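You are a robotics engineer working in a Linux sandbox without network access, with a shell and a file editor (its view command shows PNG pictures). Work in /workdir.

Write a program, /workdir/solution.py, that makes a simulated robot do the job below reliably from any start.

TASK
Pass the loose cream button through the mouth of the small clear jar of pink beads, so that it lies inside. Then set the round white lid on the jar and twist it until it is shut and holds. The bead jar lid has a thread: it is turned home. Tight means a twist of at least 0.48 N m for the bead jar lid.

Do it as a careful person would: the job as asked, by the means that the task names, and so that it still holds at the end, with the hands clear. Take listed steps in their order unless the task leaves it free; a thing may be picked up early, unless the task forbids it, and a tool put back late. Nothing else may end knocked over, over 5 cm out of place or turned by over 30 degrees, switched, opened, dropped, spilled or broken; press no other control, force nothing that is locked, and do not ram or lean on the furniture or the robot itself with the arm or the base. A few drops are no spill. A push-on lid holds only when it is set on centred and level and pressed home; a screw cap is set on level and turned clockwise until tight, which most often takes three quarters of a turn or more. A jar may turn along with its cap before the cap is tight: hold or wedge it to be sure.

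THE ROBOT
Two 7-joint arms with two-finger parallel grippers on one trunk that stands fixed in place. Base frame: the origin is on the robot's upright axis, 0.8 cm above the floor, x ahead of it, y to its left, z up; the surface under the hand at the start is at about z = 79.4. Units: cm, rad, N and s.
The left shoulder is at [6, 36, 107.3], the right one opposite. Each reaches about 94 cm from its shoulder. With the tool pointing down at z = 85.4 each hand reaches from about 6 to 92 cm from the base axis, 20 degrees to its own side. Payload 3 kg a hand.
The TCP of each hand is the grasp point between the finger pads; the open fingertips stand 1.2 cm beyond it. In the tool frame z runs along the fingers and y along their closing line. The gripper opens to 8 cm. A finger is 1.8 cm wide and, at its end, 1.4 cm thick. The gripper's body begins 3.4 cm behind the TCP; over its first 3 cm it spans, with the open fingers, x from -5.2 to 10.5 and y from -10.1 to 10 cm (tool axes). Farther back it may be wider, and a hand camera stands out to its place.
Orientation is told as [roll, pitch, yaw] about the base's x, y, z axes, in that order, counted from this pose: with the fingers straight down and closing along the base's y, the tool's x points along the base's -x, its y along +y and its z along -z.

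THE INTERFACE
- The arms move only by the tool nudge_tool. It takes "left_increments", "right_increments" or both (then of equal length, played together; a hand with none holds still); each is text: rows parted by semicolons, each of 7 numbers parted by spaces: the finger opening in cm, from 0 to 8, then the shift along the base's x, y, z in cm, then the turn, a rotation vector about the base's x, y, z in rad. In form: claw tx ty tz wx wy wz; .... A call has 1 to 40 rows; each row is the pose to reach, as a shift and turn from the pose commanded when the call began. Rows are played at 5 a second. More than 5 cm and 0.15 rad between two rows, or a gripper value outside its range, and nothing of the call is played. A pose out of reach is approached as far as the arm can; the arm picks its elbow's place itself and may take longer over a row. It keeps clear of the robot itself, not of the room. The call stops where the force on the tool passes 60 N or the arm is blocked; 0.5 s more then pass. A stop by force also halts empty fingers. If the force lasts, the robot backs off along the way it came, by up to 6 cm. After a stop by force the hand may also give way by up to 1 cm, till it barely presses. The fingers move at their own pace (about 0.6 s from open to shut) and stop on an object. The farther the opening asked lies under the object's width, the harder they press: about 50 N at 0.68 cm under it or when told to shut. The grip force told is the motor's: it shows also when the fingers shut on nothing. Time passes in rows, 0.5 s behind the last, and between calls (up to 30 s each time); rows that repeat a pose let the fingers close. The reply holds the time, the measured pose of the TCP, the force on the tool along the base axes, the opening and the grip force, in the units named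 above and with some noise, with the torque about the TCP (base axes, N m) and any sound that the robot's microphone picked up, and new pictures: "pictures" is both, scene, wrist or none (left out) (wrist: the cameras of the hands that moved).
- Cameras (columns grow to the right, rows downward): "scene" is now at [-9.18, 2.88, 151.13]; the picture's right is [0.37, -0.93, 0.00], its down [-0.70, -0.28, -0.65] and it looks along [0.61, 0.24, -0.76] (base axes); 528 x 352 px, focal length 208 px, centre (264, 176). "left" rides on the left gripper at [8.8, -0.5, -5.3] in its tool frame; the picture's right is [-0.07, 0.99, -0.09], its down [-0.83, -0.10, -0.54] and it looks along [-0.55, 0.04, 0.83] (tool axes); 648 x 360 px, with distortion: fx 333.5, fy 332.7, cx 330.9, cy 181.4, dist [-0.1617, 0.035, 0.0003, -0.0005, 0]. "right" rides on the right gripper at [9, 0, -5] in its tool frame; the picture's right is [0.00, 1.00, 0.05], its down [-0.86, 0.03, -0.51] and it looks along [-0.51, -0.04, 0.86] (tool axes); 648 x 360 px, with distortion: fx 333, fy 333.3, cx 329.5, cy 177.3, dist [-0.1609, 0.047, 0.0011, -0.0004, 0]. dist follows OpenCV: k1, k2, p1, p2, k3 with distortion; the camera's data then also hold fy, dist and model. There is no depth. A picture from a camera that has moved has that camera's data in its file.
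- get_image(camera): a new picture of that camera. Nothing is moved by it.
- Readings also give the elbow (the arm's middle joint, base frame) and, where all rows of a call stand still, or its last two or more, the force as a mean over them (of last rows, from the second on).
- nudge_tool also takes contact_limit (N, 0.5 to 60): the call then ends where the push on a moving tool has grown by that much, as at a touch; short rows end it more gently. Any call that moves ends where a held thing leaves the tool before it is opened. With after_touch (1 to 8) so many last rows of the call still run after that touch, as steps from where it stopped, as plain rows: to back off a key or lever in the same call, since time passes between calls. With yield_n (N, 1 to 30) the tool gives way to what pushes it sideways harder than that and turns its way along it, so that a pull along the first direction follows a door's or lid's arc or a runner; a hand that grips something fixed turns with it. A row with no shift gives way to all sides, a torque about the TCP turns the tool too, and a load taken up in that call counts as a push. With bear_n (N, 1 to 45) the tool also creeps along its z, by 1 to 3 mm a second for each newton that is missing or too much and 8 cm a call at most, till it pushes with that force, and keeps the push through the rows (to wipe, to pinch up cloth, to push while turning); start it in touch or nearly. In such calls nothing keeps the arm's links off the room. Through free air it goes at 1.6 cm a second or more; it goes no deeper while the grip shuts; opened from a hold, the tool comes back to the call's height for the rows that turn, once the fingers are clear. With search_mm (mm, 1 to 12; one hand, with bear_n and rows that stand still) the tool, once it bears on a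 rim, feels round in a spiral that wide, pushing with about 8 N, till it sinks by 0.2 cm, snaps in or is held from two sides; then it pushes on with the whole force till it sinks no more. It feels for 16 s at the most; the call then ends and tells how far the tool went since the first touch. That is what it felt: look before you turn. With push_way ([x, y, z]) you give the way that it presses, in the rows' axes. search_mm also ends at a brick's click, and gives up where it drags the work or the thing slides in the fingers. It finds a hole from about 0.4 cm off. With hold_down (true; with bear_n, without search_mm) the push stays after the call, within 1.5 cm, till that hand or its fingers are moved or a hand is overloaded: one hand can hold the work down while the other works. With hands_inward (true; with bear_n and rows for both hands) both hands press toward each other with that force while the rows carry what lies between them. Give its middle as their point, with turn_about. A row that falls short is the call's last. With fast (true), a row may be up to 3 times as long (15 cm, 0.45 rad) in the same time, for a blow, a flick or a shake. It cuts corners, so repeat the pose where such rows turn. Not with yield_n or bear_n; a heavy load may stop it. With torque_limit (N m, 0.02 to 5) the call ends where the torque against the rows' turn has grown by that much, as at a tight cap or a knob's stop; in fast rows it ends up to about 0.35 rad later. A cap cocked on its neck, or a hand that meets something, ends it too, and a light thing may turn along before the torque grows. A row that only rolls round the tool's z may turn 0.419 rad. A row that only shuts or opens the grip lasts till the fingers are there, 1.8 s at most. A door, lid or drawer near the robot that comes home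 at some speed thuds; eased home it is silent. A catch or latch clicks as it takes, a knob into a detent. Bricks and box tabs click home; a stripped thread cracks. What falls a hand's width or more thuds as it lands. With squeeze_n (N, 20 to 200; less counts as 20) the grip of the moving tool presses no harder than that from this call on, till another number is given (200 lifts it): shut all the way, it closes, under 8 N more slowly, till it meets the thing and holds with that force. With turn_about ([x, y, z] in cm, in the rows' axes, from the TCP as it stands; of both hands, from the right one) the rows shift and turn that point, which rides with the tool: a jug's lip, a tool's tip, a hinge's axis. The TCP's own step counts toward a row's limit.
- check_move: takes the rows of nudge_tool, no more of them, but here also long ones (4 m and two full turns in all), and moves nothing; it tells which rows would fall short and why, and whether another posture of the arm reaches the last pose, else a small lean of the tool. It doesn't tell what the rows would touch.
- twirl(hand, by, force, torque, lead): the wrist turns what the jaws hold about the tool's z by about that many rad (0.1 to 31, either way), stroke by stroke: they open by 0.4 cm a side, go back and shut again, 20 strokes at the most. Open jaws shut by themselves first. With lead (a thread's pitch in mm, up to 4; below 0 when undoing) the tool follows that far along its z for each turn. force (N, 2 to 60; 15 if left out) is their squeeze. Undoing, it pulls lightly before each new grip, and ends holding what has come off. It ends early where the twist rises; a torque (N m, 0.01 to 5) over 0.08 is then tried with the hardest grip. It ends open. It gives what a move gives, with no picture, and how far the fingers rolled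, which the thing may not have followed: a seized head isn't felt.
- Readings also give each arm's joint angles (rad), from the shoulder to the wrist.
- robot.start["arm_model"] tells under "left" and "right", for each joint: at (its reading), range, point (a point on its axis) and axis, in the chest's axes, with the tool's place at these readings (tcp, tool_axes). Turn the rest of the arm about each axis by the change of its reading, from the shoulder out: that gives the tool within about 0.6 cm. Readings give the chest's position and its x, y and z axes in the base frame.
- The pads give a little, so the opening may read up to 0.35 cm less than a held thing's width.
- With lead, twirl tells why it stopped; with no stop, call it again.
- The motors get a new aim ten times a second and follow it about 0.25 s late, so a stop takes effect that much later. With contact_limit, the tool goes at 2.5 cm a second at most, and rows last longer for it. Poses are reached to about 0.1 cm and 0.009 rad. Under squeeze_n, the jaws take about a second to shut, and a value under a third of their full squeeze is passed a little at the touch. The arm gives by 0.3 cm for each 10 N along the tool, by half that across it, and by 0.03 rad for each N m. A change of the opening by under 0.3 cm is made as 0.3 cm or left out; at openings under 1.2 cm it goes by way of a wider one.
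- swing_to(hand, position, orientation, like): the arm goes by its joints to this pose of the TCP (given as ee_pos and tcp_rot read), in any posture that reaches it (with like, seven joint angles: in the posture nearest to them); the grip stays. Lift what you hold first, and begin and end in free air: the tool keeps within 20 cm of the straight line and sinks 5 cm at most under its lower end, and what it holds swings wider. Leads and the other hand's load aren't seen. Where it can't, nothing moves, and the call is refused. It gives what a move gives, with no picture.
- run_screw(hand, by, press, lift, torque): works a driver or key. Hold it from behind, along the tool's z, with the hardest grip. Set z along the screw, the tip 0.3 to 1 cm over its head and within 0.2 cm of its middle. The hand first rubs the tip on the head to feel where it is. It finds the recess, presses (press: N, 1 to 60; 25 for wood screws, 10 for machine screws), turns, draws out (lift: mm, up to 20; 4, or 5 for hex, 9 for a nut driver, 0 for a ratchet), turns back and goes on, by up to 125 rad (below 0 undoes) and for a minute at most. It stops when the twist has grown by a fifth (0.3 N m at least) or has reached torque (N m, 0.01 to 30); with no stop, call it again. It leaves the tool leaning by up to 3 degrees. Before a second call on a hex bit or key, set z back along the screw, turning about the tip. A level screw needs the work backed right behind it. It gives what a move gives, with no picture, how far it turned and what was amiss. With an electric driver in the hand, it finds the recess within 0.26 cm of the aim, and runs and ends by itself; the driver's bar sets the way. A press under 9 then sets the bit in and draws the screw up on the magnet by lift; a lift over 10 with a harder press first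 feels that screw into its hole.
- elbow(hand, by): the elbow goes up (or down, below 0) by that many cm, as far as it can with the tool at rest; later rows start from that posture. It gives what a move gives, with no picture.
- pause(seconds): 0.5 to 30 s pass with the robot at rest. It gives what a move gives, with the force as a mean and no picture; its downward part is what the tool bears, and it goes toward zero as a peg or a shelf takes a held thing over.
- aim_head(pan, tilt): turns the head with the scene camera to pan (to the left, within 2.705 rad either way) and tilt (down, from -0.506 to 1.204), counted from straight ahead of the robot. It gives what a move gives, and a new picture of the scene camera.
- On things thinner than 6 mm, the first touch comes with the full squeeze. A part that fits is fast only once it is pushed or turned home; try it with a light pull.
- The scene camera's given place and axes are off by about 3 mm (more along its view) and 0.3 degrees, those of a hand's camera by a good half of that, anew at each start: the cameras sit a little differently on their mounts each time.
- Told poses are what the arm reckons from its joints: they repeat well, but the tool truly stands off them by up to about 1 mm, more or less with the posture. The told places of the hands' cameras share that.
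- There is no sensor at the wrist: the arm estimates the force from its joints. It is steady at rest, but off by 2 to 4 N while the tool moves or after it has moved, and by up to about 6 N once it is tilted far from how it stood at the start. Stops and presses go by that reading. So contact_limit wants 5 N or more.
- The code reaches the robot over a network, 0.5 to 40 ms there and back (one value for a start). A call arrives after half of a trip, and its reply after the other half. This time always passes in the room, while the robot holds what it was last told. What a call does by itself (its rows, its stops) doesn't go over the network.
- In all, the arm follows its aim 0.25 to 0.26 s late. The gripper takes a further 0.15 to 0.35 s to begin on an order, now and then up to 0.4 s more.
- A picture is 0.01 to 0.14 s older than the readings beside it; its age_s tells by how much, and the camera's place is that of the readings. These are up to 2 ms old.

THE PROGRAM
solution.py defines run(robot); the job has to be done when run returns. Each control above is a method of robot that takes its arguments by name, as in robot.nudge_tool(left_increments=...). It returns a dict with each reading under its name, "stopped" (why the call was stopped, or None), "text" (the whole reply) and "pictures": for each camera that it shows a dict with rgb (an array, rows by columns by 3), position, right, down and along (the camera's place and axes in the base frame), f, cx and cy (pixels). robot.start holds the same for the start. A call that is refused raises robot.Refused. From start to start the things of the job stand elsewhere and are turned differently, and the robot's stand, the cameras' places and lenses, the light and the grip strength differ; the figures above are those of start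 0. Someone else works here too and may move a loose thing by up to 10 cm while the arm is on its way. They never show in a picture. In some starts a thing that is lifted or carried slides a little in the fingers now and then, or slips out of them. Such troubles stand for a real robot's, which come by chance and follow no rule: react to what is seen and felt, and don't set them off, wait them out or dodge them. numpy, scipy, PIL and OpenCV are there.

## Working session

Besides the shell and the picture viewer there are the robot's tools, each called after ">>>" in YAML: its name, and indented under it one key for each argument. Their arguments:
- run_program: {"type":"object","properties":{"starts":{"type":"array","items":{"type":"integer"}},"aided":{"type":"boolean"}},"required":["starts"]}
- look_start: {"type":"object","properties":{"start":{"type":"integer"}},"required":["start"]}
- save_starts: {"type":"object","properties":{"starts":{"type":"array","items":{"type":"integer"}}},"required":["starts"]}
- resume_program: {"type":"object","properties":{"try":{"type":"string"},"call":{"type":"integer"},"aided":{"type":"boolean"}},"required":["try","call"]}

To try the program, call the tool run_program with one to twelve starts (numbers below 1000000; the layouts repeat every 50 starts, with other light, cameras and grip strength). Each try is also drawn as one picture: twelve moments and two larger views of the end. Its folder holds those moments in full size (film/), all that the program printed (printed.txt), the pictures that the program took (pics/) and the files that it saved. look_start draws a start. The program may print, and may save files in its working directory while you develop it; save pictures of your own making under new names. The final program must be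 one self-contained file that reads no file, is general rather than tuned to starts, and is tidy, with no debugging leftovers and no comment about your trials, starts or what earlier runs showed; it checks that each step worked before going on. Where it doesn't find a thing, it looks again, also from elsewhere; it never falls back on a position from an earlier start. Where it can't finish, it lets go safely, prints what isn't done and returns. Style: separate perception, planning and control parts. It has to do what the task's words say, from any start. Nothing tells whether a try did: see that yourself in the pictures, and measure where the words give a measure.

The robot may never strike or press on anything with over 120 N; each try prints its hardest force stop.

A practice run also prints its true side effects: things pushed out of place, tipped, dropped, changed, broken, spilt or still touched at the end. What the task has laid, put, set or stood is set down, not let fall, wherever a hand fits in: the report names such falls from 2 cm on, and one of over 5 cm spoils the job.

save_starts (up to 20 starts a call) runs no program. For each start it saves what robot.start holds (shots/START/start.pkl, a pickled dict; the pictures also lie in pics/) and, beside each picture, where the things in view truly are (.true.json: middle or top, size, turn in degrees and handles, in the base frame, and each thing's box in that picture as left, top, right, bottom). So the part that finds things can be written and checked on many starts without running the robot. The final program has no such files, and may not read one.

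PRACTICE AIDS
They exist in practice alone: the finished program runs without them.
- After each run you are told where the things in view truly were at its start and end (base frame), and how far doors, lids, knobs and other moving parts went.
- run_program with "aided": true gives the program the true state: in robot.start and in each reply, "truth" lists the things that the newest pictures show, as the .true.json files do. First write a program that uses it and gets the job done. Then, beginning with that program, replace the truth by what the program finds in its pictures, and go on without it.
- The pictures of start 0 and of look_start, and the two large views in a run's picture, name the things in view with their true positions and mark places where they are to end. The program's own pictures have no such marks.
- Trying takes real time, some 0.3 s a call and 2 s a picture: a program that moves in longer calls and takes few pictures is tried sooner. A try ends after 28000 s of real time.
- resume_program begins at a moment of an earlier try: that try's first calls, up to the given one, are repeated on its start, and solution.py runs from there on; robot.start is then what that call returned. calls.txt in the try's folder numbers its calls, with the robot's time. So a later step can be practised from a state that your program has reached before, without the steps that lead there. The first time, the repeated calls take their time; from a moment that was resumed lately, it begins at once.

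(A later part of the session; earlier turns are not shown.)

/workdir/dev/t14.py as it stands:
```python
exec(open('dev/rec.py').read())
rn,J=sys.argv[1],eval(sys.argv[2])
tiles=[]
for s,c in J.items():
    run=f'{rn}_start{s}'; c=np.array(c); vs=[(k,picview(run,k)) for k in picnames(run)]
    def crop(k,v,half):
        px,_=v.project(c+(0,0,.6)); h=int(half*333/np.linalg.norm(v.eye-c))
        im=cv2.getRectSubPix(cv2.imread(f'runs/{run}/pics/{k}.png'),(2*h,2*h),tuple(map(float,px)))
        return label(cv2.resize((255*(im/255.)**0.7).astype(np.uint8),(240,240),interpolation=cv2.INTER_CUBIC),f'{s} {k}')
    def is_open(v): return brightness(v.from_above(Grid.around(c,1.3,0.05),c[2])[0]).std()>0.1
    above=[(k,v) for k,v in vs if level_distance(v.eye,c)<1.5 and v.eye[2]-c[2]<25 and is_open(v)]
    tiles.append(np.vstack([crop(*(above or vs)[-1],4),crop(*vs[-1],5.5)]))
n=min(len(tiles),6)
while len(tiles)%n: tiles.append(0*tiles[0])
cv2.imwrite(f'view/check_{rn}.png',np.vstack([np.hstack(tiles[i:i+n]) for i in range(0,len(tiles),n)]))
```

View /workdir/view/check_068.png

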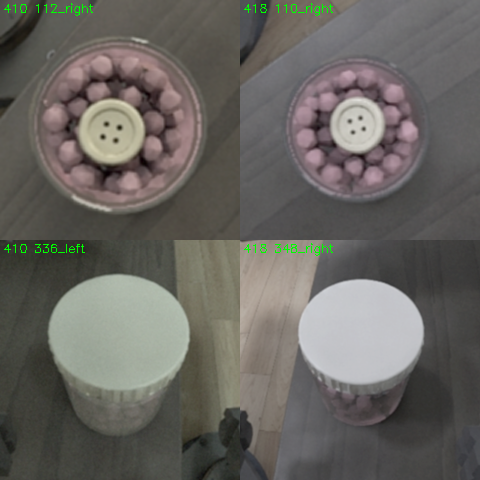

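>>> run_program:
  starts: [523,501,504,507,511,516,519,524,530,533,538,544]

```text
start 523: the program ran to its end; ended at 342 s after 246 calls; force stops 0; side effects: none; picture: runs/069_start523/film.png
truly, at the start (base frame, cm): button middle [64.6, 12.4, 70.1], turned -82.0 degrees; bead jar top [58.2, -1.3, 70.3], turned -175.0 degrees; bead jar middle [58.2, -1.3, 72.9], turned -175.0 degrees; bead jar lid middle [60.3, -15.0, 70.4], turned -93.0 degrees; grid paper pad middle [84.4, 5.7, 70.3], turned -84.0 degrees; garden stamp case middle [76.4, 41.4, 70.4], turned -82.0 degrees; tea stamp case sleeve middle [90.2, 19.6, 71.8], turned to -0.0 degrees (shut 0.0, open 5.0); tea stamp case lid middle [90.2, 19.2, 71.6], turned to -0.0 degrees (shut 0.0, open 90.0); tea stamp case middle [90.2, 19.6, 70.8], turned -84.0 degrees; tea stamp case spine middle [89.5, 25.8, 71.1], turned to -0.0 degrees (shut 0.0, open 90.0)
truly, at the end (base frame, cm): button middle [57.8, -1.1, 72.9], turned -15.0 degrees; bead jar top [58.4, -1.2, 70.3], turned -176.0 degrees; bead jar middle [58.4, -1.2, 72.9], turned -176.0 degrees
truly, parts that move: tea stamp case sleeve turns from 0 (shut) to 5 (open) degrees: -0 at the start, -0 to -0 on the way, -0 at the end; tea stamp case lid turns from 0 (shut) to 90 (open) degrees: -0 at the start, -0 to -0 on the way, -0 at the end; tea stamp case spine turns from 0 (shut) to 90 (open) degrees: -0 at the start, -0 to -0 on the way, -0 at the end; month stamp case spine turns from 0 (shut) to 90 (open) degrees: -0 at the start, -0 to -0 on the way, -0 at the end; month stamp case lid turns from 0 (shut) to 90 (open) degrees: -0 at the start, -0 to -0 on the way, -0 at the end; stamp positioner lid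 turns from 0 (shut) to 174 (open) degrees: -0 at the start, -0 to -0 on the way, -0 at the end; red ink pad lid turns from 0 (shut) to 118 (open) degrees: -0 at the start, -0 to -0 on the way, -0 at the end
The lid is tightened with 0.85 N m.
The job is done.

start 501: the program ran to its end; ended at 331 s after 245 calls; force stops 0; side effects: none; picture: runs/069_start501/film.png
truly, at the start (base frame, cm): button middle [62.2, -3.3, 71.1], turned 158.0 degrees; bead jar top [62.2, -8.4, 71.3], turned 126.0 degrees; bead jar middle [62.2, -8.4, 74.0], turned 126.0 degrees; bead jar lid middle [58.7, -20.1, 71.4], turned -87.0 degrees; stamp positioner lid middle [70.8, -43.4, 72.0], turned to -0.0 degrees (shut 0.0, open 174.0); round greeting stamp middle [71.3, -42.1, 71.6], turned 84.0 degrees; stamp positioner middle [71.6, -43.5, 71.4], turned -96.0 degrees; garden stamp case middle [80.3, 33.9, 71.4], turned -94.0 degrees; red ink pad lid middle [66.3, -57.6, 72.3], turned to -0.0 degrees (shut 0.0, open 118.0); red ink pad middle [66.4, -57.6, 71.5], turned -87.0 degrees
truly, at the end (base frame, cm): button middle [61.8, -8.0, 73.8], turned -179.0 degrees; bead jar top [62.1, -8.4, 71.3], turned 115.0 degrees; bead jar middle [62.1, -8.4, 74.0], turned 115.0 degrees
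truly, parts that move: stamp positioner lid turns from 0 (shut) to 174 (open) degrees: -0 at the start, -0 to -0 on the way, -0 at the end; red ink pad lid turns from 0 (shut) to 118 (open) degrees: -0 at the start, -0 to -0 on the way, -0 at the end; month stamp case spine turns from 0 (shut) to 90 (open) degrees: -0 at the start, -0 to -0 on the way, -0 at the end; month stamp case lid turns from 0 (shut) to 90 (open) degrees: -0 at the start, -0 to -0 on the way, -0 at the end; tea stamp case lid turns from 0 (shut) to 90 (open) degrees: -0 at the start, -0 to -0 on the way, -0 at the end; tea stamp case sleeve turns from 0 (shut) to 5 (open) degrees: -0 at the start, -0 to -0 on the way, -0 at the end; month stamp case sleeve turns from 0 (shut) to 5 (open) degrees: 0 at the start, 0 to 0 on the way, 0 at the end; tea stamp case spine turns from 0 (shut) to 90 (open) degrees: -0 at the start, -0 to -0 on the way, -0 at the end
The lid is tightened with 0.89 N m.
The job is done.

start 504: the program ran to its end; ended at 305 s after 224 calls; force stops 0; side effects: none; picture: runs/069_start504/film.png
truly, at the start (base frame, cm): button middle [48.4, -22.2, 81.5], turned 174.0 degrees; bead jar top [42.4, -18.5, 81.7], turned 55.0 degrees; bead jar middle [42.4, -18.5, 84.8], turned 55.0 degrees; bead jar lid middle [35.0, -52.6, 81.9], turned -100.0 degrees; tumbler middle [63.4, -18.7, 86.0], turned 55.0 degrees; grid paper pad middle [70.1, -53.1, 81.7], turned -129.0 degrees; month stamp case spine middle [70.4, -65.8, 82.7], turned to -0.0 degrees (shut 0.0, open 90.0); December stamp middle [73.6, -57.4, 82.4], turned -170.0 degrees; sailboat stamp middle [74.1, -59.7, 83.0], turned 10.0 degrees; November stamp middle [73.9, -58.8, 82.4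], turned -170.0 degrees; apple stamp middle [75.2, -65.5, 83.0], turned 10.0 degrees; craft mat middle [76.2, -60.8, 81.4], turned -129.0 degrees; fir tree stamp middle [78.7, -58.7, 83.0], turned 10.0 degrees; season stamp sheet middle [77.4, -64.6, 83.2], turned 10.0 degrees; gift tag stamp middle [78.6, -59.3, 82.4], turned -170.0 degrees; month stamp case middle [77.5, -64.6, 83.1], turned 10.0 degrees
truly, at the end (base frame, cm): button middle [42.7, -18.8, 84.6], turned 141.0 degrees; bead jar top [42.5, -18.3, 81.7], turned 57.0 degrees; bead jar middle [42.5, -18.3, 84.8], turned 57.0 degrees; bead jar lid middle [42.5, -18.3, 88.0], turned -5.0 degrees
truly, parts that move: month stamp case spine turns from 0 (shut) to 90 (open) degrees: -0 at the start, -0 to -0 on the way, -0 at the end; month stamp case lid turns from 0 (shut) to 90 (open) degrees: -0 at the start, -0 to -0 on the way, -0 at the end; tea stamp case lid turns from 0 (shut) to 90 (open) degrees: -0 at the start, -0 to -0 on the way, -0 at the end; stamp positioner lid turns from 0 (shut) to 174 (open) degrees: -0 at the start, -0 to -0 on the way, -0 at the end
The lid is tightened with 0.84 N m.
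The job is done.

start 507: the program ran to its end; ended at 425 s after 324 calls; force stops 0; side effects: none; picture: runs/069_start507/film.png
truly, at the start (base frame, cm): bead jar top [60.9, 15.3, 72.8], turned -38.0 degrees; bead jar middle [60.9, 15.3, 75.6], turned -38.0 degrees; tumbler middle [49.4, 33.0, 76.9], turned -170.0 degrees; bead jar lid middle [59.0, -19.4, 73.0], turned -126.0 degrees; grid paper pad middle [81.3, -1.7, 72.8], turned -90.0 degrees; garden stamp case middle [76.8, 36.4, 73.0], turned -88.0 degrees; month stamp case spine middle [88.9, -10.5, 73.7], turned to -0.0 degrees (shut 0.0, open 90.0); garden stamp case spine middle [76.5, 43.7, 72.7], turned to 90.0 degrees (shut 0.0, open 90.0); sailboat stamp middle [88.0, -4.0, 74.0], turned 49.0 degrees; apple stamp middle [92.0, -7.5, 74.0], turned 49.0 degrees; garden stamp case sleeve middle [76.3, 51.0, 72.7], turned to -0.0 degrees (shut 0.0, open 5.0); craft mat middle [90.0, -3.6, 72.5], turned -90.0 degrees; garden stamp case lid middle [76.3, 51.5, 72.9], turned to 90.0 degrees (shut 0.0, open 90.0); gift tag stamp middle [90.9, -1.1, 73.5], turned -131.0 degrees; season stamp sheet middle [93.1, -5.6, 74.2], turned 49.0 degrees; month stamp case middle [93.2, -5.5, 74.1], turned 49.0 degrees
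truly, at the end (base frame, cm): button middle [60.6, 15.7, 75.5], turned 42.0 degrees; bead jar top [61.0, 15.4, 72.8], turned -43.0 degrees; bead jar middle [61.0, 15.4, 75.6], turned -43.0 degrees
truly, parts that move: month stamp case spine turns from 0 (shut) to 90 (open) degrees: -0 at the start, -0 to -0 on the way, -0 at the end; garden stamp case spine turns from 0 (shut) to 90 (open) degrees: 90 at the start, 90 to 90 on the way, 90 at the end; garden stamp case sleeve turns from 0 (shut) to 5 (open) degrees: -0 at the start, -0 to -0 on the way, -0 at the end; garden stamp case lid turns from 0 (shut) to 90 (open) degrees: 90 at the start, 90 to 90 on the way, 90 at the end; month stamp case sleeve turns from 0 (shut) to 5 (open) degrees: 0 at the start, 0 to 0 on the way, 0 at the end; month stamp case lid turns from 0 (shut) to 90 (open) degrees: -0 at the start, -0 to -0 on the way, -0 at the end; red ink pad lid turns from 0 (shut) to 118 (open) degrees: -0 at the start, -0 to -0 on the way, -0 at the end; tea stamp case spine turns from 0 (shut) to 90 (open) degrees: -0 at the start, -0 to -0 on the way, -0 at the end
Setback in putting the button into the jar: stopped in row 13 (left hand): the held thing left the tool; the commanded pose is now the measured one
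Setback in putting the button into the jar: stopped in row 6 (left hand): the held thing left the tool; the commanded pose is now the measured one
The lid is tightened with 0.84 N m.
The job is done.

start 511: the program ran to its end; ended at 403 s after 308 calls; force stops 0; side effects: none; picture: runs/069_start511/film.png
truly, at the start (base frame, cm): button middle [64.2, 22.7, 75.1], turned -63.0 degrees; bead jar top [52.9, 6.3, 75.3], turned 118.0 degrees; bead jar middle [52.9, 6.3, 78.1], turned 118.0 degrees; tumbler middle [59.3, 39.7, 79.6], turned -106.0 degrees; bead jar lid middle [65.7, -11.8, 75.5], turned -143.0 degrees; garden stamp case middle [78.5, 47.8, 75.4], turned -84.0 degrees; round greeting stamp middle [82.6, -32.3, 75.6], turned 94.0 degrees; stamp positioner lid middle [82.4, -33.8, 76.0], turned to -0.0 degrees (shut 0.0, open 174.0); stamp positioner middle [83.1, -33.8, 75.4], turned -86.0 degrees; garden stamp case spine middle [77.8, 55.2, 75.2], turned to 90.0 degrees (shut 0.0, open 90.0); grid paper pad middle [85.6, 9.8, 75.3], turned -86.0 degrees; tea stamp case spine middle [91.8, 30.8, 76.2], turned to -0.0 degrees (shut 0.0, open 90.0); tea stamp case sleeve middle [92.2, 24.3, 76.9], turned to -0.0 degrees (shut 0.0, open 5.0); tea stamp case lid middle [92.3, 23.9, 76.7], turned to -0.0 degrees (shut 0.0, open 90.0)
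truly, at the end (base frame, cm): button middle [54.0, 7.0, 77.9], turned 26.0 degrees; bead jar top [53.1, 6.3, 75.3], turned 92.0 degrees; bead jar middle [53.1, 6.3, 78.1], turned 92.0 degrees
truly, parts that move: stamp positioner lid turns from 0 (shut) to 174 (open) degrees: -0 at the start, -0 to -0 on the way, -0 at the end; garden stamp case spine turns from 0 (shut) to 90 (open) degrees: 90 at the start, 90 to 90 on the way, 90 at the end; tea stamp case spine turns from 0 (shut) to 90 (open) degrees: -0 at the start, -0 to -0 on the way, -0 at the end; tea stamp case sleeve turns from 0 (shut) to 5 (open) degrees: -0 at the start, -0 to -0 on the way, -0 at the end; tea stamp case lid turns from 0 (shut) to 90 (open) degrees: -0 at the start, -0 to -0 on the way, -0 at the end; red ink pad lid turns from 0 (shut) to 118 (open) degrees: -0 at the start, -0 to -0 on the way, -0 at the end; month stamp case spine turns from 0 (shut) to 90 (open) degrees: -0 at the start, -0 to -0 on the way, -0 at the end; garden stamp case sleeve turns from 0 (shut) to 5 (open) degrees: -0 at the start, -0 to -0 on the way, -0 at the end
The lid is tightened with 0.87 N m.
The job is done.

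start 516: the program ran to its end; ended at 339 s after 237 calls; force stops 0; side effects: none; picture: runs/069_start516/film.png
truly, at the start (base frame, cm): button middle [54.3, 24.3, 72.2], turned 153.0 degrees; bead jar top [57.7, -0.6, 72.4], turned -74.0 degrees; bead jar middle [57.7, -0.6, 75.1], turned -74.0 degrees; bead jar lid middle [61.5, -18.8, 72.6], turned -56.0 degrees; garden stamp case middle [77.3, 40.3, 72.5], turned -86.0 degrees; grid paper pad middle [82.9, 3.5, 72.4], turned -88.0 degrees; tea stamp case sleeve middle [89.7, 17.3, 73.9], turned to -0.0 degrees (shut 0.0, open 5.0); tea stamp case lid middle [89.7, 16.8, 73.7], turned to -0.0 degrees (shut 0.0, open 90.0); tea stamp case spine middle [89.5, 23.5, 73.3], turned to -0.0 degrees (shut 0.0, open 90.0); tea stamp case middle [89.7, 17.2, 72.9], turned -88.0 degrees; garden stamp case spine middle [76.8, 47.4, 72.3], turned to 90.0 degrees (shut 0.0, open 90.0); round greeting stamp middle [78.7, -37.0, 72.7], turned 92.0 degrees; stamp positioner lid middle [78.4, -38.4, 73.1], turned to -0.0 degrees (shut 0.0, open 174.0); sailboat stamp middle [89.5, 1.4, 73.5], turned 51.0 degrees; stamp positioner middle [79.2, -38.4, 72.5], turned -88.0 degrees
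truly, at the end (base frame, cm): button middle [57.6, -1.4, 75.0], turned -150.0 degrees; bead jar top [58.1, -1.1, 72.4], turned -86.0 degrees; bead jar middle [58.1, -1.1, 75.1], turned -86.0 degrees
truly, parts that move: tea stamp case sleeve turns from 0 (shut) to 5 (open) degrees: -0 at the start, -0 to -0 on the way, -0 at the end; tea stamp case lid turns from 0 (shut) to 90 (open) degrees: -0 at the start, -0 to -0 on the way, -0 at the end; tea stamp case spine turns from 0 (shut) to 90 (open) degrees: -0 at the start, -0 to -0 on the way, -0 at the end; garden stamp case spine turns from 0 (shut) to 90 (open) degrees: 90 at the start, 90 to 90 on the way, 90 at the end; stamp positioner lid turns from 0 (shut) to 174 (open) degrees: -0 at the start, -0 to -0 on the way, -0 at the end; month stamp case spine turns from 0 (shut) to 90 (open) degrees: -0 at the start, -0 to -0 on the way, -0 at the end; month stamp case sleeve turns from 0 (shut) to 5 (open) degrees: 0 at the start, 0 to 0 on the way, 0 at the end; month stamp case lid turns from 0 (shut) to 90 (open) degrees: -0 at the start, -0 to -0 on the way, -0 at the end
Setback in putting the button into the jar: stopped in row 9 (left hand): the held thing left the tool; the commanded pose is now the measured one
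The lid is tightened with 0.86 N m.
The job is done.

start 519: the program ran to its end; ended at 456 s after 329 calls; force stops 0; side effects: none; picture: runs/069_start519/film.png
truly, at the start (base frame, cm): bead jar top [49.2, -15.5, 78.4], turned -7.0 degrees; bead jar middle [49.2, -15.5, 81.4], turned -7.0 degrees; bead jar lid middle [61.1, -13.2, 78.6], turned -121.0 degrees; tumbler middle [59.8, 37.0, 83.0], turned -93.0 degrees; round greeting stamp middle [78.5, -44.6, 78.7], turned 86.0 degrees; stamp positioner lid middle [78.0, -46.1, 79.2], turned to -0.0 degrees (shut 0.0, open 174.0); stamp positioner middle [78.8, -46.2, 78.5], turned -94.0 degrees; garden stamp case middle [86.7, 39.7, 78.6], turned -93.0 degrees; grid paper pad middle [88.2, -1.0, 78.4], turned -94.0 degrees; tea stamp case sleeve middle [97.3, 13.0, 80.1], turned to -0.0 degrees (shut 0.0, open 5.0); tea stamp case lid middle [97.3, 12.5, 79.9], turned to -0.0 degrees (shut 0.0, open 90.0); red ink pad lid middle [73.3, -61.9, 79.5], turned to -0.0 degrees (shut 0.0, open 118.0); tea stamp case spine middle [97.9, 19.9, 79.4], turned to -0.0 degrees (shut 0.0, open 90.0); tea stamp case middle [97.3, 12.9, 79.0], turned -94.0 degrees; red ink pad middle [73.4, -61.9, 78.7], turned -85.0 degrees
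truly, at the end (base frame, cm): button middle [49.3, -15.4, 81.1], turned -26.0 degrees; bead jar top [49.0, -15.5, 78.4], turned -13.0 degrees; bead jar middle [49.0, -15.5, 81.4], turned -13.0 degrees; tumbler middle [59.8, 37.0, 83.0], turned -93.0 degrees
truly, parts that move: stamp positioner lid turns from 0 (shut) to 174 (open) degrees: -0 at the start, -0 to -0 on the way, -0 at the end; tea stamp case sleeve turns from 0 (shut) to 5 (open) degrees: -0 at the start, -0 to -0 on the way, -0 at the end; tea stamp case lid turns from 0 (shut) to 90 (open) degrees: -0 at the start, -0 to -0 on the way, -0 at the end; red ink pad lid turns from 0 (shut) to 118 (open) degrees: -0 at the start, -0 to -0 on the way, -0 at the end; tea stamp case spine turns from 0 (shut) to 90 (open) degrees: -0 at the start, -0 to -0 on the way, -0 at the end; month stamp case spine turns from 0 (shut) to 90 (open) degrees: -0 at the start, -0 to -0 on the way, -0 at the end; garden stamp case spine turns from 0 (shut) to 90 (open) degrees: 90 at the start, 90 to 90 on the way, 90 at the end; garden stamp case sleeve turns from 0 (shut) to 5 (open) degrees: -0 at the start, -0 to -0 on the way, -0 at the end
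Setback in putting the button into the jar: stopped in row 6 (left hand): the held thing left the tool; the commanded pose is now the measured one
Setback in putting the button into the jar: stopped in row 4 (left hand): the held thing left the tool; the commanded pose is now the measured one
The lid is tightened with 0.94 N m.
The job is done.

start 524: the program ran to its end; ended at 374 s after 292 calls; force stops 0; side effects: none; picture: runs/069_start524/film.png
truly, at the start (base frame, cm): button middle [59.9, 16.1, 72.8], turned 151.0 degrees; bead jar top [51.5, -11.0, 73.0], turned 126.0 degrees; bead jar middle [51.5, -11.0, 75.8], turned 126.0 degrees; bead jar lid middle [66.4, -10.3, 73.2], turned -39.0 degrees; red ink pad lid middle [76.7, -51.1, 74.1], turned to -0.0 degrees (shut 0.0, open 118.0); stamp positioner lid middle [83.4, -33.5, 73.8], turned to -0.0 degrees (shut 0.0, open 174.0); round greeting stamp middle [83.6, -32.0, 73.4], turned 96.0 degrees; red ink pad middle [76.8, -51.1, 73.3], turned -109.0 degrees; stamp positioner middle [84.1, -33.4, 73.2], turned -84.0 degrees; grid paper pad middle [85.0, 9.8, 73.0], turned -84.0 degrees; tea stamp case sleeve middle [91.1, 24.4, 74.6], turned to -0.0 degrees (shut 0.0, open 5.0); tea stamp case lid middle [91.1, 23.9, 74.4], turned to -0.0 degrees (shut 0.0, open 90.0); garden stamp case middle [76.7, 47.1, 73.2], turned -82.0 degrees; tea stamp case middle [91.1, 24.3, 73.6], turned -84.0 degrees; tea stamp case spine middle [90.4, 30.8, 73.9], turned to -0.0 degrees (shut 0.0, open 90.0)
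truly, at the end (base frame, cm): button middle [51.8, -11.2, 75.7], turned -136.0 degrees; bead jar top [51.7, -11.0, 73.0], turned 125.0 degrees; bead jar middle [51.7, -11.0, 75.8], turned 125.0 degrees
truly, parts that move: red ink pad lid turns from 0 (shut) to 118 (open) degrees: -0 at the start, -0 to -0 on the way, -0 at the end; stamp positioner lid turns from 0 (shut) to 174 (open) degrees: -0 at the start, -0 to -0 on the way, -0 at the end; tea stamp case sleeve turns from 0 (shut) to 5 (open) degrees: -0 at the start, -0 to -0 on the way, -0 at the end; tea stamp case lid turns from 0 (shut) to 90 (open) degrees: -0 at the start, -0 to -0 on the way, -0 at the end; tea stamp case spine turns from 0 (shut) to 90 (open) degrees: -0 at the start, -0 to -0 on the way, -0 at the end; month stamp case spine turns from 0 (shut) to 90 (open) degrees: -0 at the start, -0 to -0 on the way, -0 at the end; garden stamp case spine turns from 0 (shut) to 90 (open) degrees: 90 at the start, 90 to 90 on the way, 90 at the end; month stamp case sleeve turns from 0 (shut) to 5 (open) degrees: 0 at the start, 0 to 0 on the way, 0 at the end
Setback in putting the button into the jar: the button does not show where the hand expects it
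The lid is tightened with 0.85 N m.
The job is done.

start 530: the program ran to its end; ended at 339 s after 243 calls; force stops 0; side effects: none; picture: runs/069_start530/film.png
truly, at the start (base frame, cm): button middle [56.9, 16.9, 82.6], turned -148.0 degrees; bead jar top [64.6, 26.5, 82.8], turned 47.0 degrees; bead jar middle [64.6, 26.5, 86.0], turned 47.0 degrees; bead jar lid middle [55.8, -10.7, 83.1], turned -141.0 degrees; tumbler middle [51.5, 36.5, 87.7], turned -42.0 degrees
truly, at the end (base frame, cm): bead jar top [64.5, 26.7, 82.8], turned 34.0 degrees; bead jar middle [64.5, 26.7, 86.0], turned 34.0 degrees; tumbler middle [51.5, 36.5, 87.7], turned -42.0 degrees
truly, parts that move: red ink pad lid turns from 0 (shut) to 118 (open) degrees: -0 at the start, -0 to -0 on the way, -0 at the end; stamp positioner lid turns from 0 (shut) to 174 (open) degrees: -0 at the start, -0 to -0 on the way, -0 at the end; blue ink pad lid turns from 0 (shut) to 118 (open) degrees: -0 at the start, -0 to -0 on the way, -0 at the end; garden stamp case spine turns from 0 (shut) to 90 (open) degrees: 90 at the start, 90 to 90 on the way, 90 at the end; tea stamp case sleeve turns from 0 (shut) to 5 (open) degrees: -0 at the start, -0 to -0 on the way, -0 at the end; tea stamp case lid turns from 0 (shut) to 90 (open) degrees: -0 at the start, -0 to -0 on the way, -0 at the end; garden stamp case sleeve turns from 0 (shut) to 5 (open) degrees: -0 at the start, -0 to -0 on the way, -0 at the end; garden stamp case lid turns from 0 (shut) to 90 (open) degrees: 90 at the start, 90 to 90 on the way, 90 at the end
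The lid is tightened with 0.87 N m.
The job is done.

start 533: the program ran to its end; ended at 362 s after 271 calls; force stops 0; side effects: none; picture: runs/069_start533/film.png
truly, at the start (base frame, cm): button middle [39.7, 11.2, 82.8], turned -59.0 degrees; bead jar top [59.8, 17.1, 83.0], turned 47.0 degrees; bead jar middle [59.8, 17.1, 86.2], turned 47.0 degrees; tumbler middle [55.6, 35.6, 88.0], turned -161.0 degrees; bead jar lid middle [52.7, -22.0, 83.3], turned -133.0 degrees; grid paper pad middle [79.1, -2.8, 83.0], turned -95.0 degrees; month stamp case spine middle [86.6, -13.4, 84.1], turned to -0.0 degrees (shut 0.0, open 90.0); sailboat stamp middle [86.2, -6.1, 84.4], turned 44.0 degrees; December stamp middle [84.5, -4.5, 83.8], turned -136.0 degrees; apple stamp middle [90.4, -10.5, 84.4], turned 44.0 degrees; season stamp sheet middle [91.7, -8.5, 84.5], turned 44.0 degrees; month stamp case middle [91.8, -8.4, 84.5], turned 44.0 degrees; craft mat middle [88.6, -5.9, 82.7], turned -95.0 degrees; month stamp sheet middle [91.6, -8.5, 83.6], turned -136.0 degrees; gift tag stamp middle [89.8, -3.2, 83.8], turned -136.0 degrees; cardstock liner middle [91.6, -8.5, 83.4], turned -136.0 degrees
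truly, at the end (base frame, cm): bead jar top [59.8, 16.9, 83.0], turned 31.0 degrees; bead jar middle [59.8, 16.9, 86.2], turned 31.0 degrees; tumbler middle [55.6, 35.6, 88.0], turned -161.0 degrees
truly, parts that move: month stamp case spine turns from 0 (shut) to 90 (open) degrees: -0 at the start, -0 to -0 on the way, -0 at the end; month stamp case sleeve turns from 0 (shut) to 5 (open) degrees: 0 at the start, 0 to 0 on the way, 0 at the end; stamp positioner lid turns from 0 (shut) to 174 (open) degrees: -0 at the start, -0 to -0 on the way, -0 at the end; red ink pad lid turns from 0 (shut) to 118 (open) degrees: -0 at the start, -0 to -0 on the way, -0 at the end; blue ink pad lid turns from 0 (shut) to 118 (open) degrees: -0 at the start, -0 to -0 on the way, -0 at the end; garden stamp case spine turns from 0 (shut) to 90 (open) degrees: 90 at the start, 90 to 90 on the way, 90 at the end; tea stamp case spine turns from 0 (shut) to 90 (open) degrees: -0 at the start, -0 to -0 on the way, -0 at the end; tea stamp case sleeve turns from 0 (shut) to 5 (open) degrees: -0 at the start, -0 to -0 on the way, -0 at the end
Setback in putting the button into the jar: the button does not show where the hand expects it
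The lid is tightened with 0.84 N m.
The job is done.

start 538: the program ran to its end; ended at 312 s after 231 calls; force stops 0; side effects: none; picture: runs/069_start538/film.png
truly, at the start (base frame, cm): button middle [54.1, -0.3, 72.7], turned 23.0 degrees; bead jar top [51.6, -11.9, 72.9], turned -158.0 degrees; bead jar middle [51.6, -11.9, 75.6], turned -158.0 degrees; bead jar lid middle [62.4, -21.0, 73.1], turned -57.0 degrees; stamp positioner lid middle [75.7, -43.7, 73.6], turned to -0.0 degrees (shut 0.0, open 174.0); round greeting stamp middle [76.2, -42.3, 73.2], turned 86.0 degrees; stamp positioner middle [76.5, -43.7, 73.0], turned -94.0 degrees; red ink pad lid middle [70.3, -61.2, 73.9], turned to -0.0 degrees (shut 0.0, open 118.0); red ink pad middle [70.4, -61.2, 73.1], turned -101.0 degrees
truly, at the end (base frame, cm): button middle [51.5, -12.3, 75.4], turned 90.0 degrees; bead jar top [51.7, -11.8, 72.9], turned -163.0 degrees; bead jar middle [51.7, -11.8, 75.6], turned -163.0 degrees
truly, parts that move: stamp positioner lid turns from 0 (shut) to 174 (open) degrees: -0 at the start, -0 to -0 on the way, -0 at the end; red ink pad lid turns from 0 (shut) to 118 (open) degrees: -0 at the start, -0 to -0 on the way, -0 at the end; month stamp case spine turns from 0 (shut) to 90 (open) degrees: -0 at the start, -0 to -0 on the way, -0 at the end; month stamp case lid turns from 0 (shut) to 90 (open) degrees: -0 at the start, -0 to -0 on the way, -0 at the end; tea stamp case lid turns from 0 (shut) to 90 (open) degrees: -0 at the start, -0 to -0 on the way, -0 at the end; tea stamp case sleeve turns from 0 (shut) to 5 (open) degrees: -0 at the start, -0 to -0 on the way, -0 at the end; tea stamp case spine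 turns from 0 (shut) to 90 (open) degrees: -0 at the start, -0 to -0 on the way, -0 at the end
The lid is tightened with 0.78 N m.
The job is done.

start 544: the program ran to its end; ended at 344 s after 239 calls; force stops 0; side effects: none; picture: runs/069_start544/film.png
truly, at the start (base frame, cm): button middle [49.5, -10.5, 72.4], turned -14.0 degrees; bead jar top [47.2, 20.0, 72.6], turned -142.0 degrees; bead jar middle [47.2, 20.0, 75.4], turned -142.0 degrees; tumbler middle [45.7, 41.2, 76.8], turned -45.0 degrees; bead jar lid middle [52.2, -18.6, 72.8], turned -86.0 degrees; garden stamp case middle [72.6, 38.5, 72.8], turned -86.0 degrees; round greeting stamp middle [74.9, -39.9, 73.0], turned 93.0 degrees; stamp positioner lid middle [74.6, -41.4, 73.4], turned to -0.0 degrees (shut 0.0, open 174.0); garden stamp case spine middle [72.1, 45.8, 72.6], turned to 90.0 degrees (shut 0.0, open 90.0); stamp positioner middle [75.4, -41.3, 72.8], turned -87.0 degrees; garden stamp case sleeve middle [71.5, 53.0, 72.5], turned to -0.0 degrees (shut 0.0, open 5.0); month stamp case spine middle [86.6, -7.1, 73.6], turned to -0.0 degrees (shut 0.0, open 90.0); garden stamp case lid middle [71.5, 53.4, 72.7], turned to 90.0 degrees (shut 0.0, open 90.0); grid paper pad middle [78.7, 1.3, 72.6], turned -87.0 degrees; tea stamp case spine middle [85.2, 21.6, 73.6], turned to -0.0 degrees (shut 0.0, open 90.0); sailboat stamp middle [85.4, -0.8, 73.8], turned 52.0 degrees
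truly, at the end (base frame, cm): button middle [47.2, 19.7, 75.3], turned 64.0 degrees; bead jar top [47.4, 20.2, 72.6], turned -150.0 degrees; bead jar middle [47.4, 20.2, 75.4], turned -150.0 degrees; tumbler middle [45.7, 41.2, 76.8], turned -45.0 degrees
truly, parts that move: stamp positioner lid turns from 0 (shut) to 174 (open) degrees: -0 at the start, -0 to -0 on the way, -0 at the end; garden stamp case spine turns from 0 (shut) to 90 (open) degrees: 90 at the start, 90 to 90 on the way, 90 at the end; garden stamp case sleeve turns from 0 (shut) to 5 (open) degrees: -0 at the start, -0 to -0 on the way, -0 at the end; month stamp case spine turns from 0 (shut) to 90 (open) degrees: -0 at the start, -0 to -0 on the way, -0 at the end; garden stamp case lid turns from 0 (shut) to 90 (open) degrees: 90 at the start, 90 to 90 on the way, 90 at the end; tea stamp case spine turns from 0 (shut) to 90 (open) degrees: -0 at the start, -0 to -0 on the way, -0 at the end; red ink pad lid turns from 0 (shut) to 118 (open) degrees: -0 at the start, -0 to -0 on the way, -0 at the end; tea stamp case sleeve turns from 0 (shut) to 5 (open) degrees: -0 at the start, -0 to -0 on the way, -0 at the end
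The lid is tightened with 0.83 N m.
The job is done.
```

```bash
cd /workdir; python dev/t14.py 069 "{523:(58.4,-1.2,72.9),501:(62.1,-8.4,74),504:(42.5,-18.3,84.8),507:(61,15.4,75.6),511:(53.1,6.3,78.1),516:(58.1,-1.1,75.1),519:(49,-15.5,81.4),524:(51.7,-11,75.8),530:(64.5,26.7,86),533:(59.8,16.9,86.2),538:(51.7,-11.8,75.6),544:(47.4,20.2,75.4)}"; cmp solution.py runs/069_start544/solution.py && echo same; grep -n "#" solution.py | grep -v "====\|----" | wc -l
```

```text
same
59
```

View /workdir/view/check_069.png

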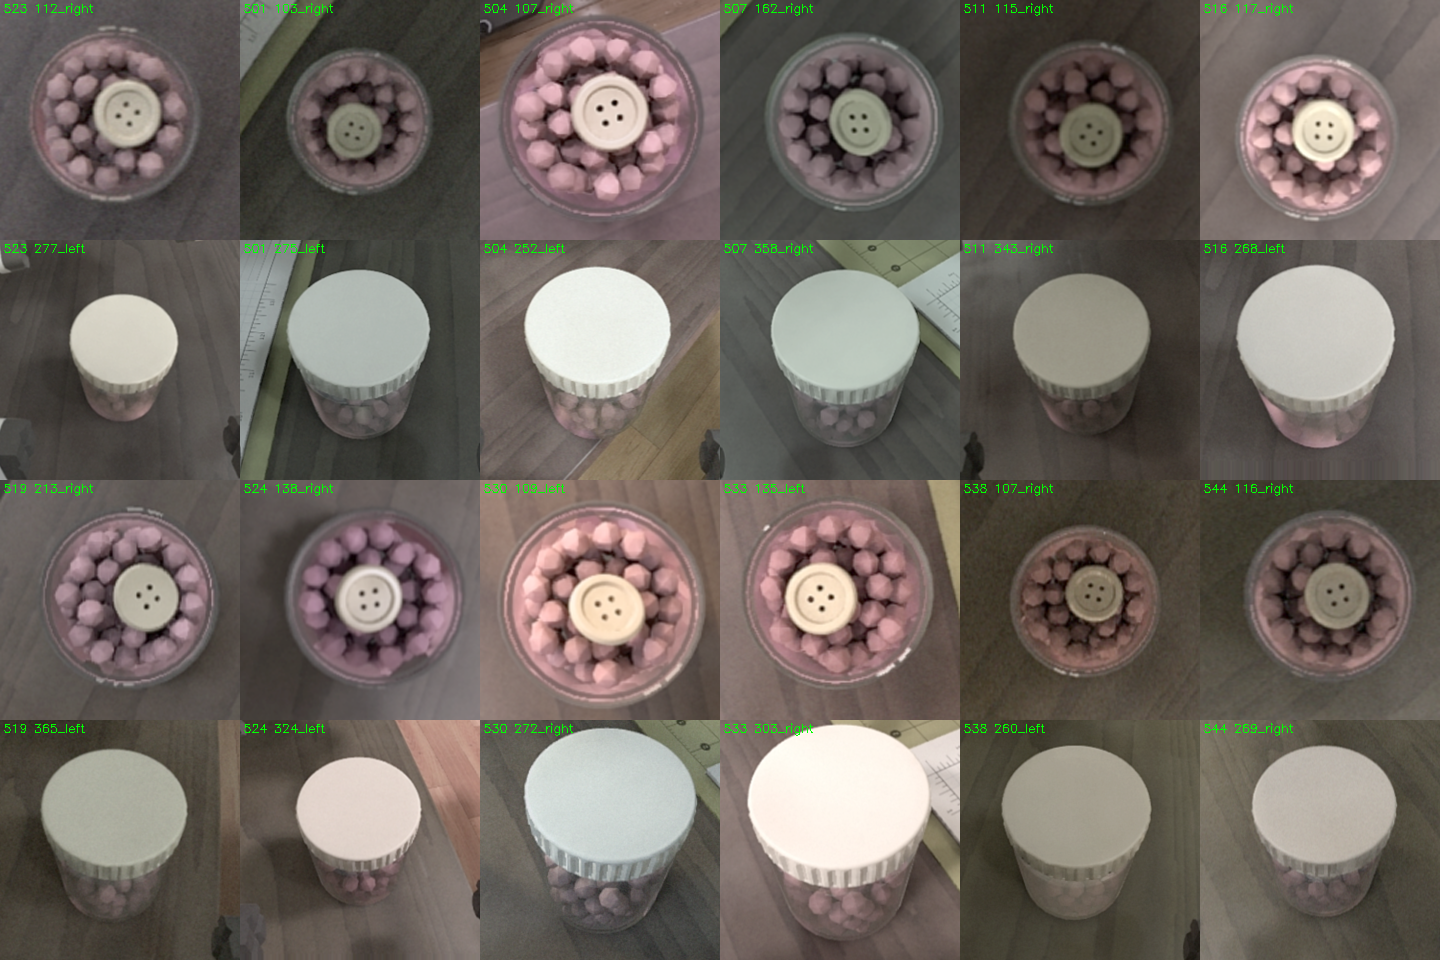

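View /workdir/runs/069_start511/film.png

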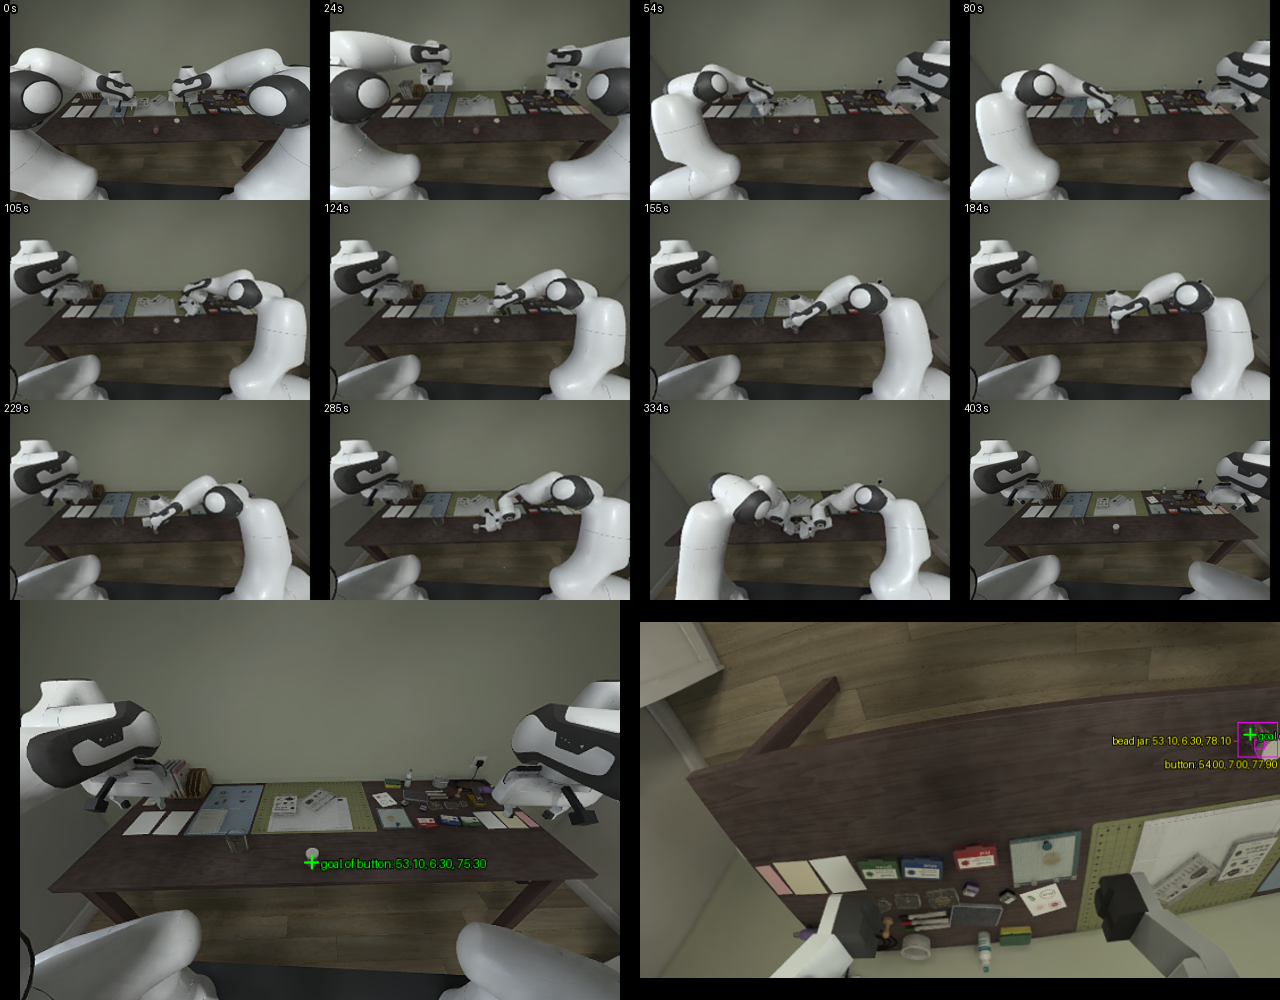

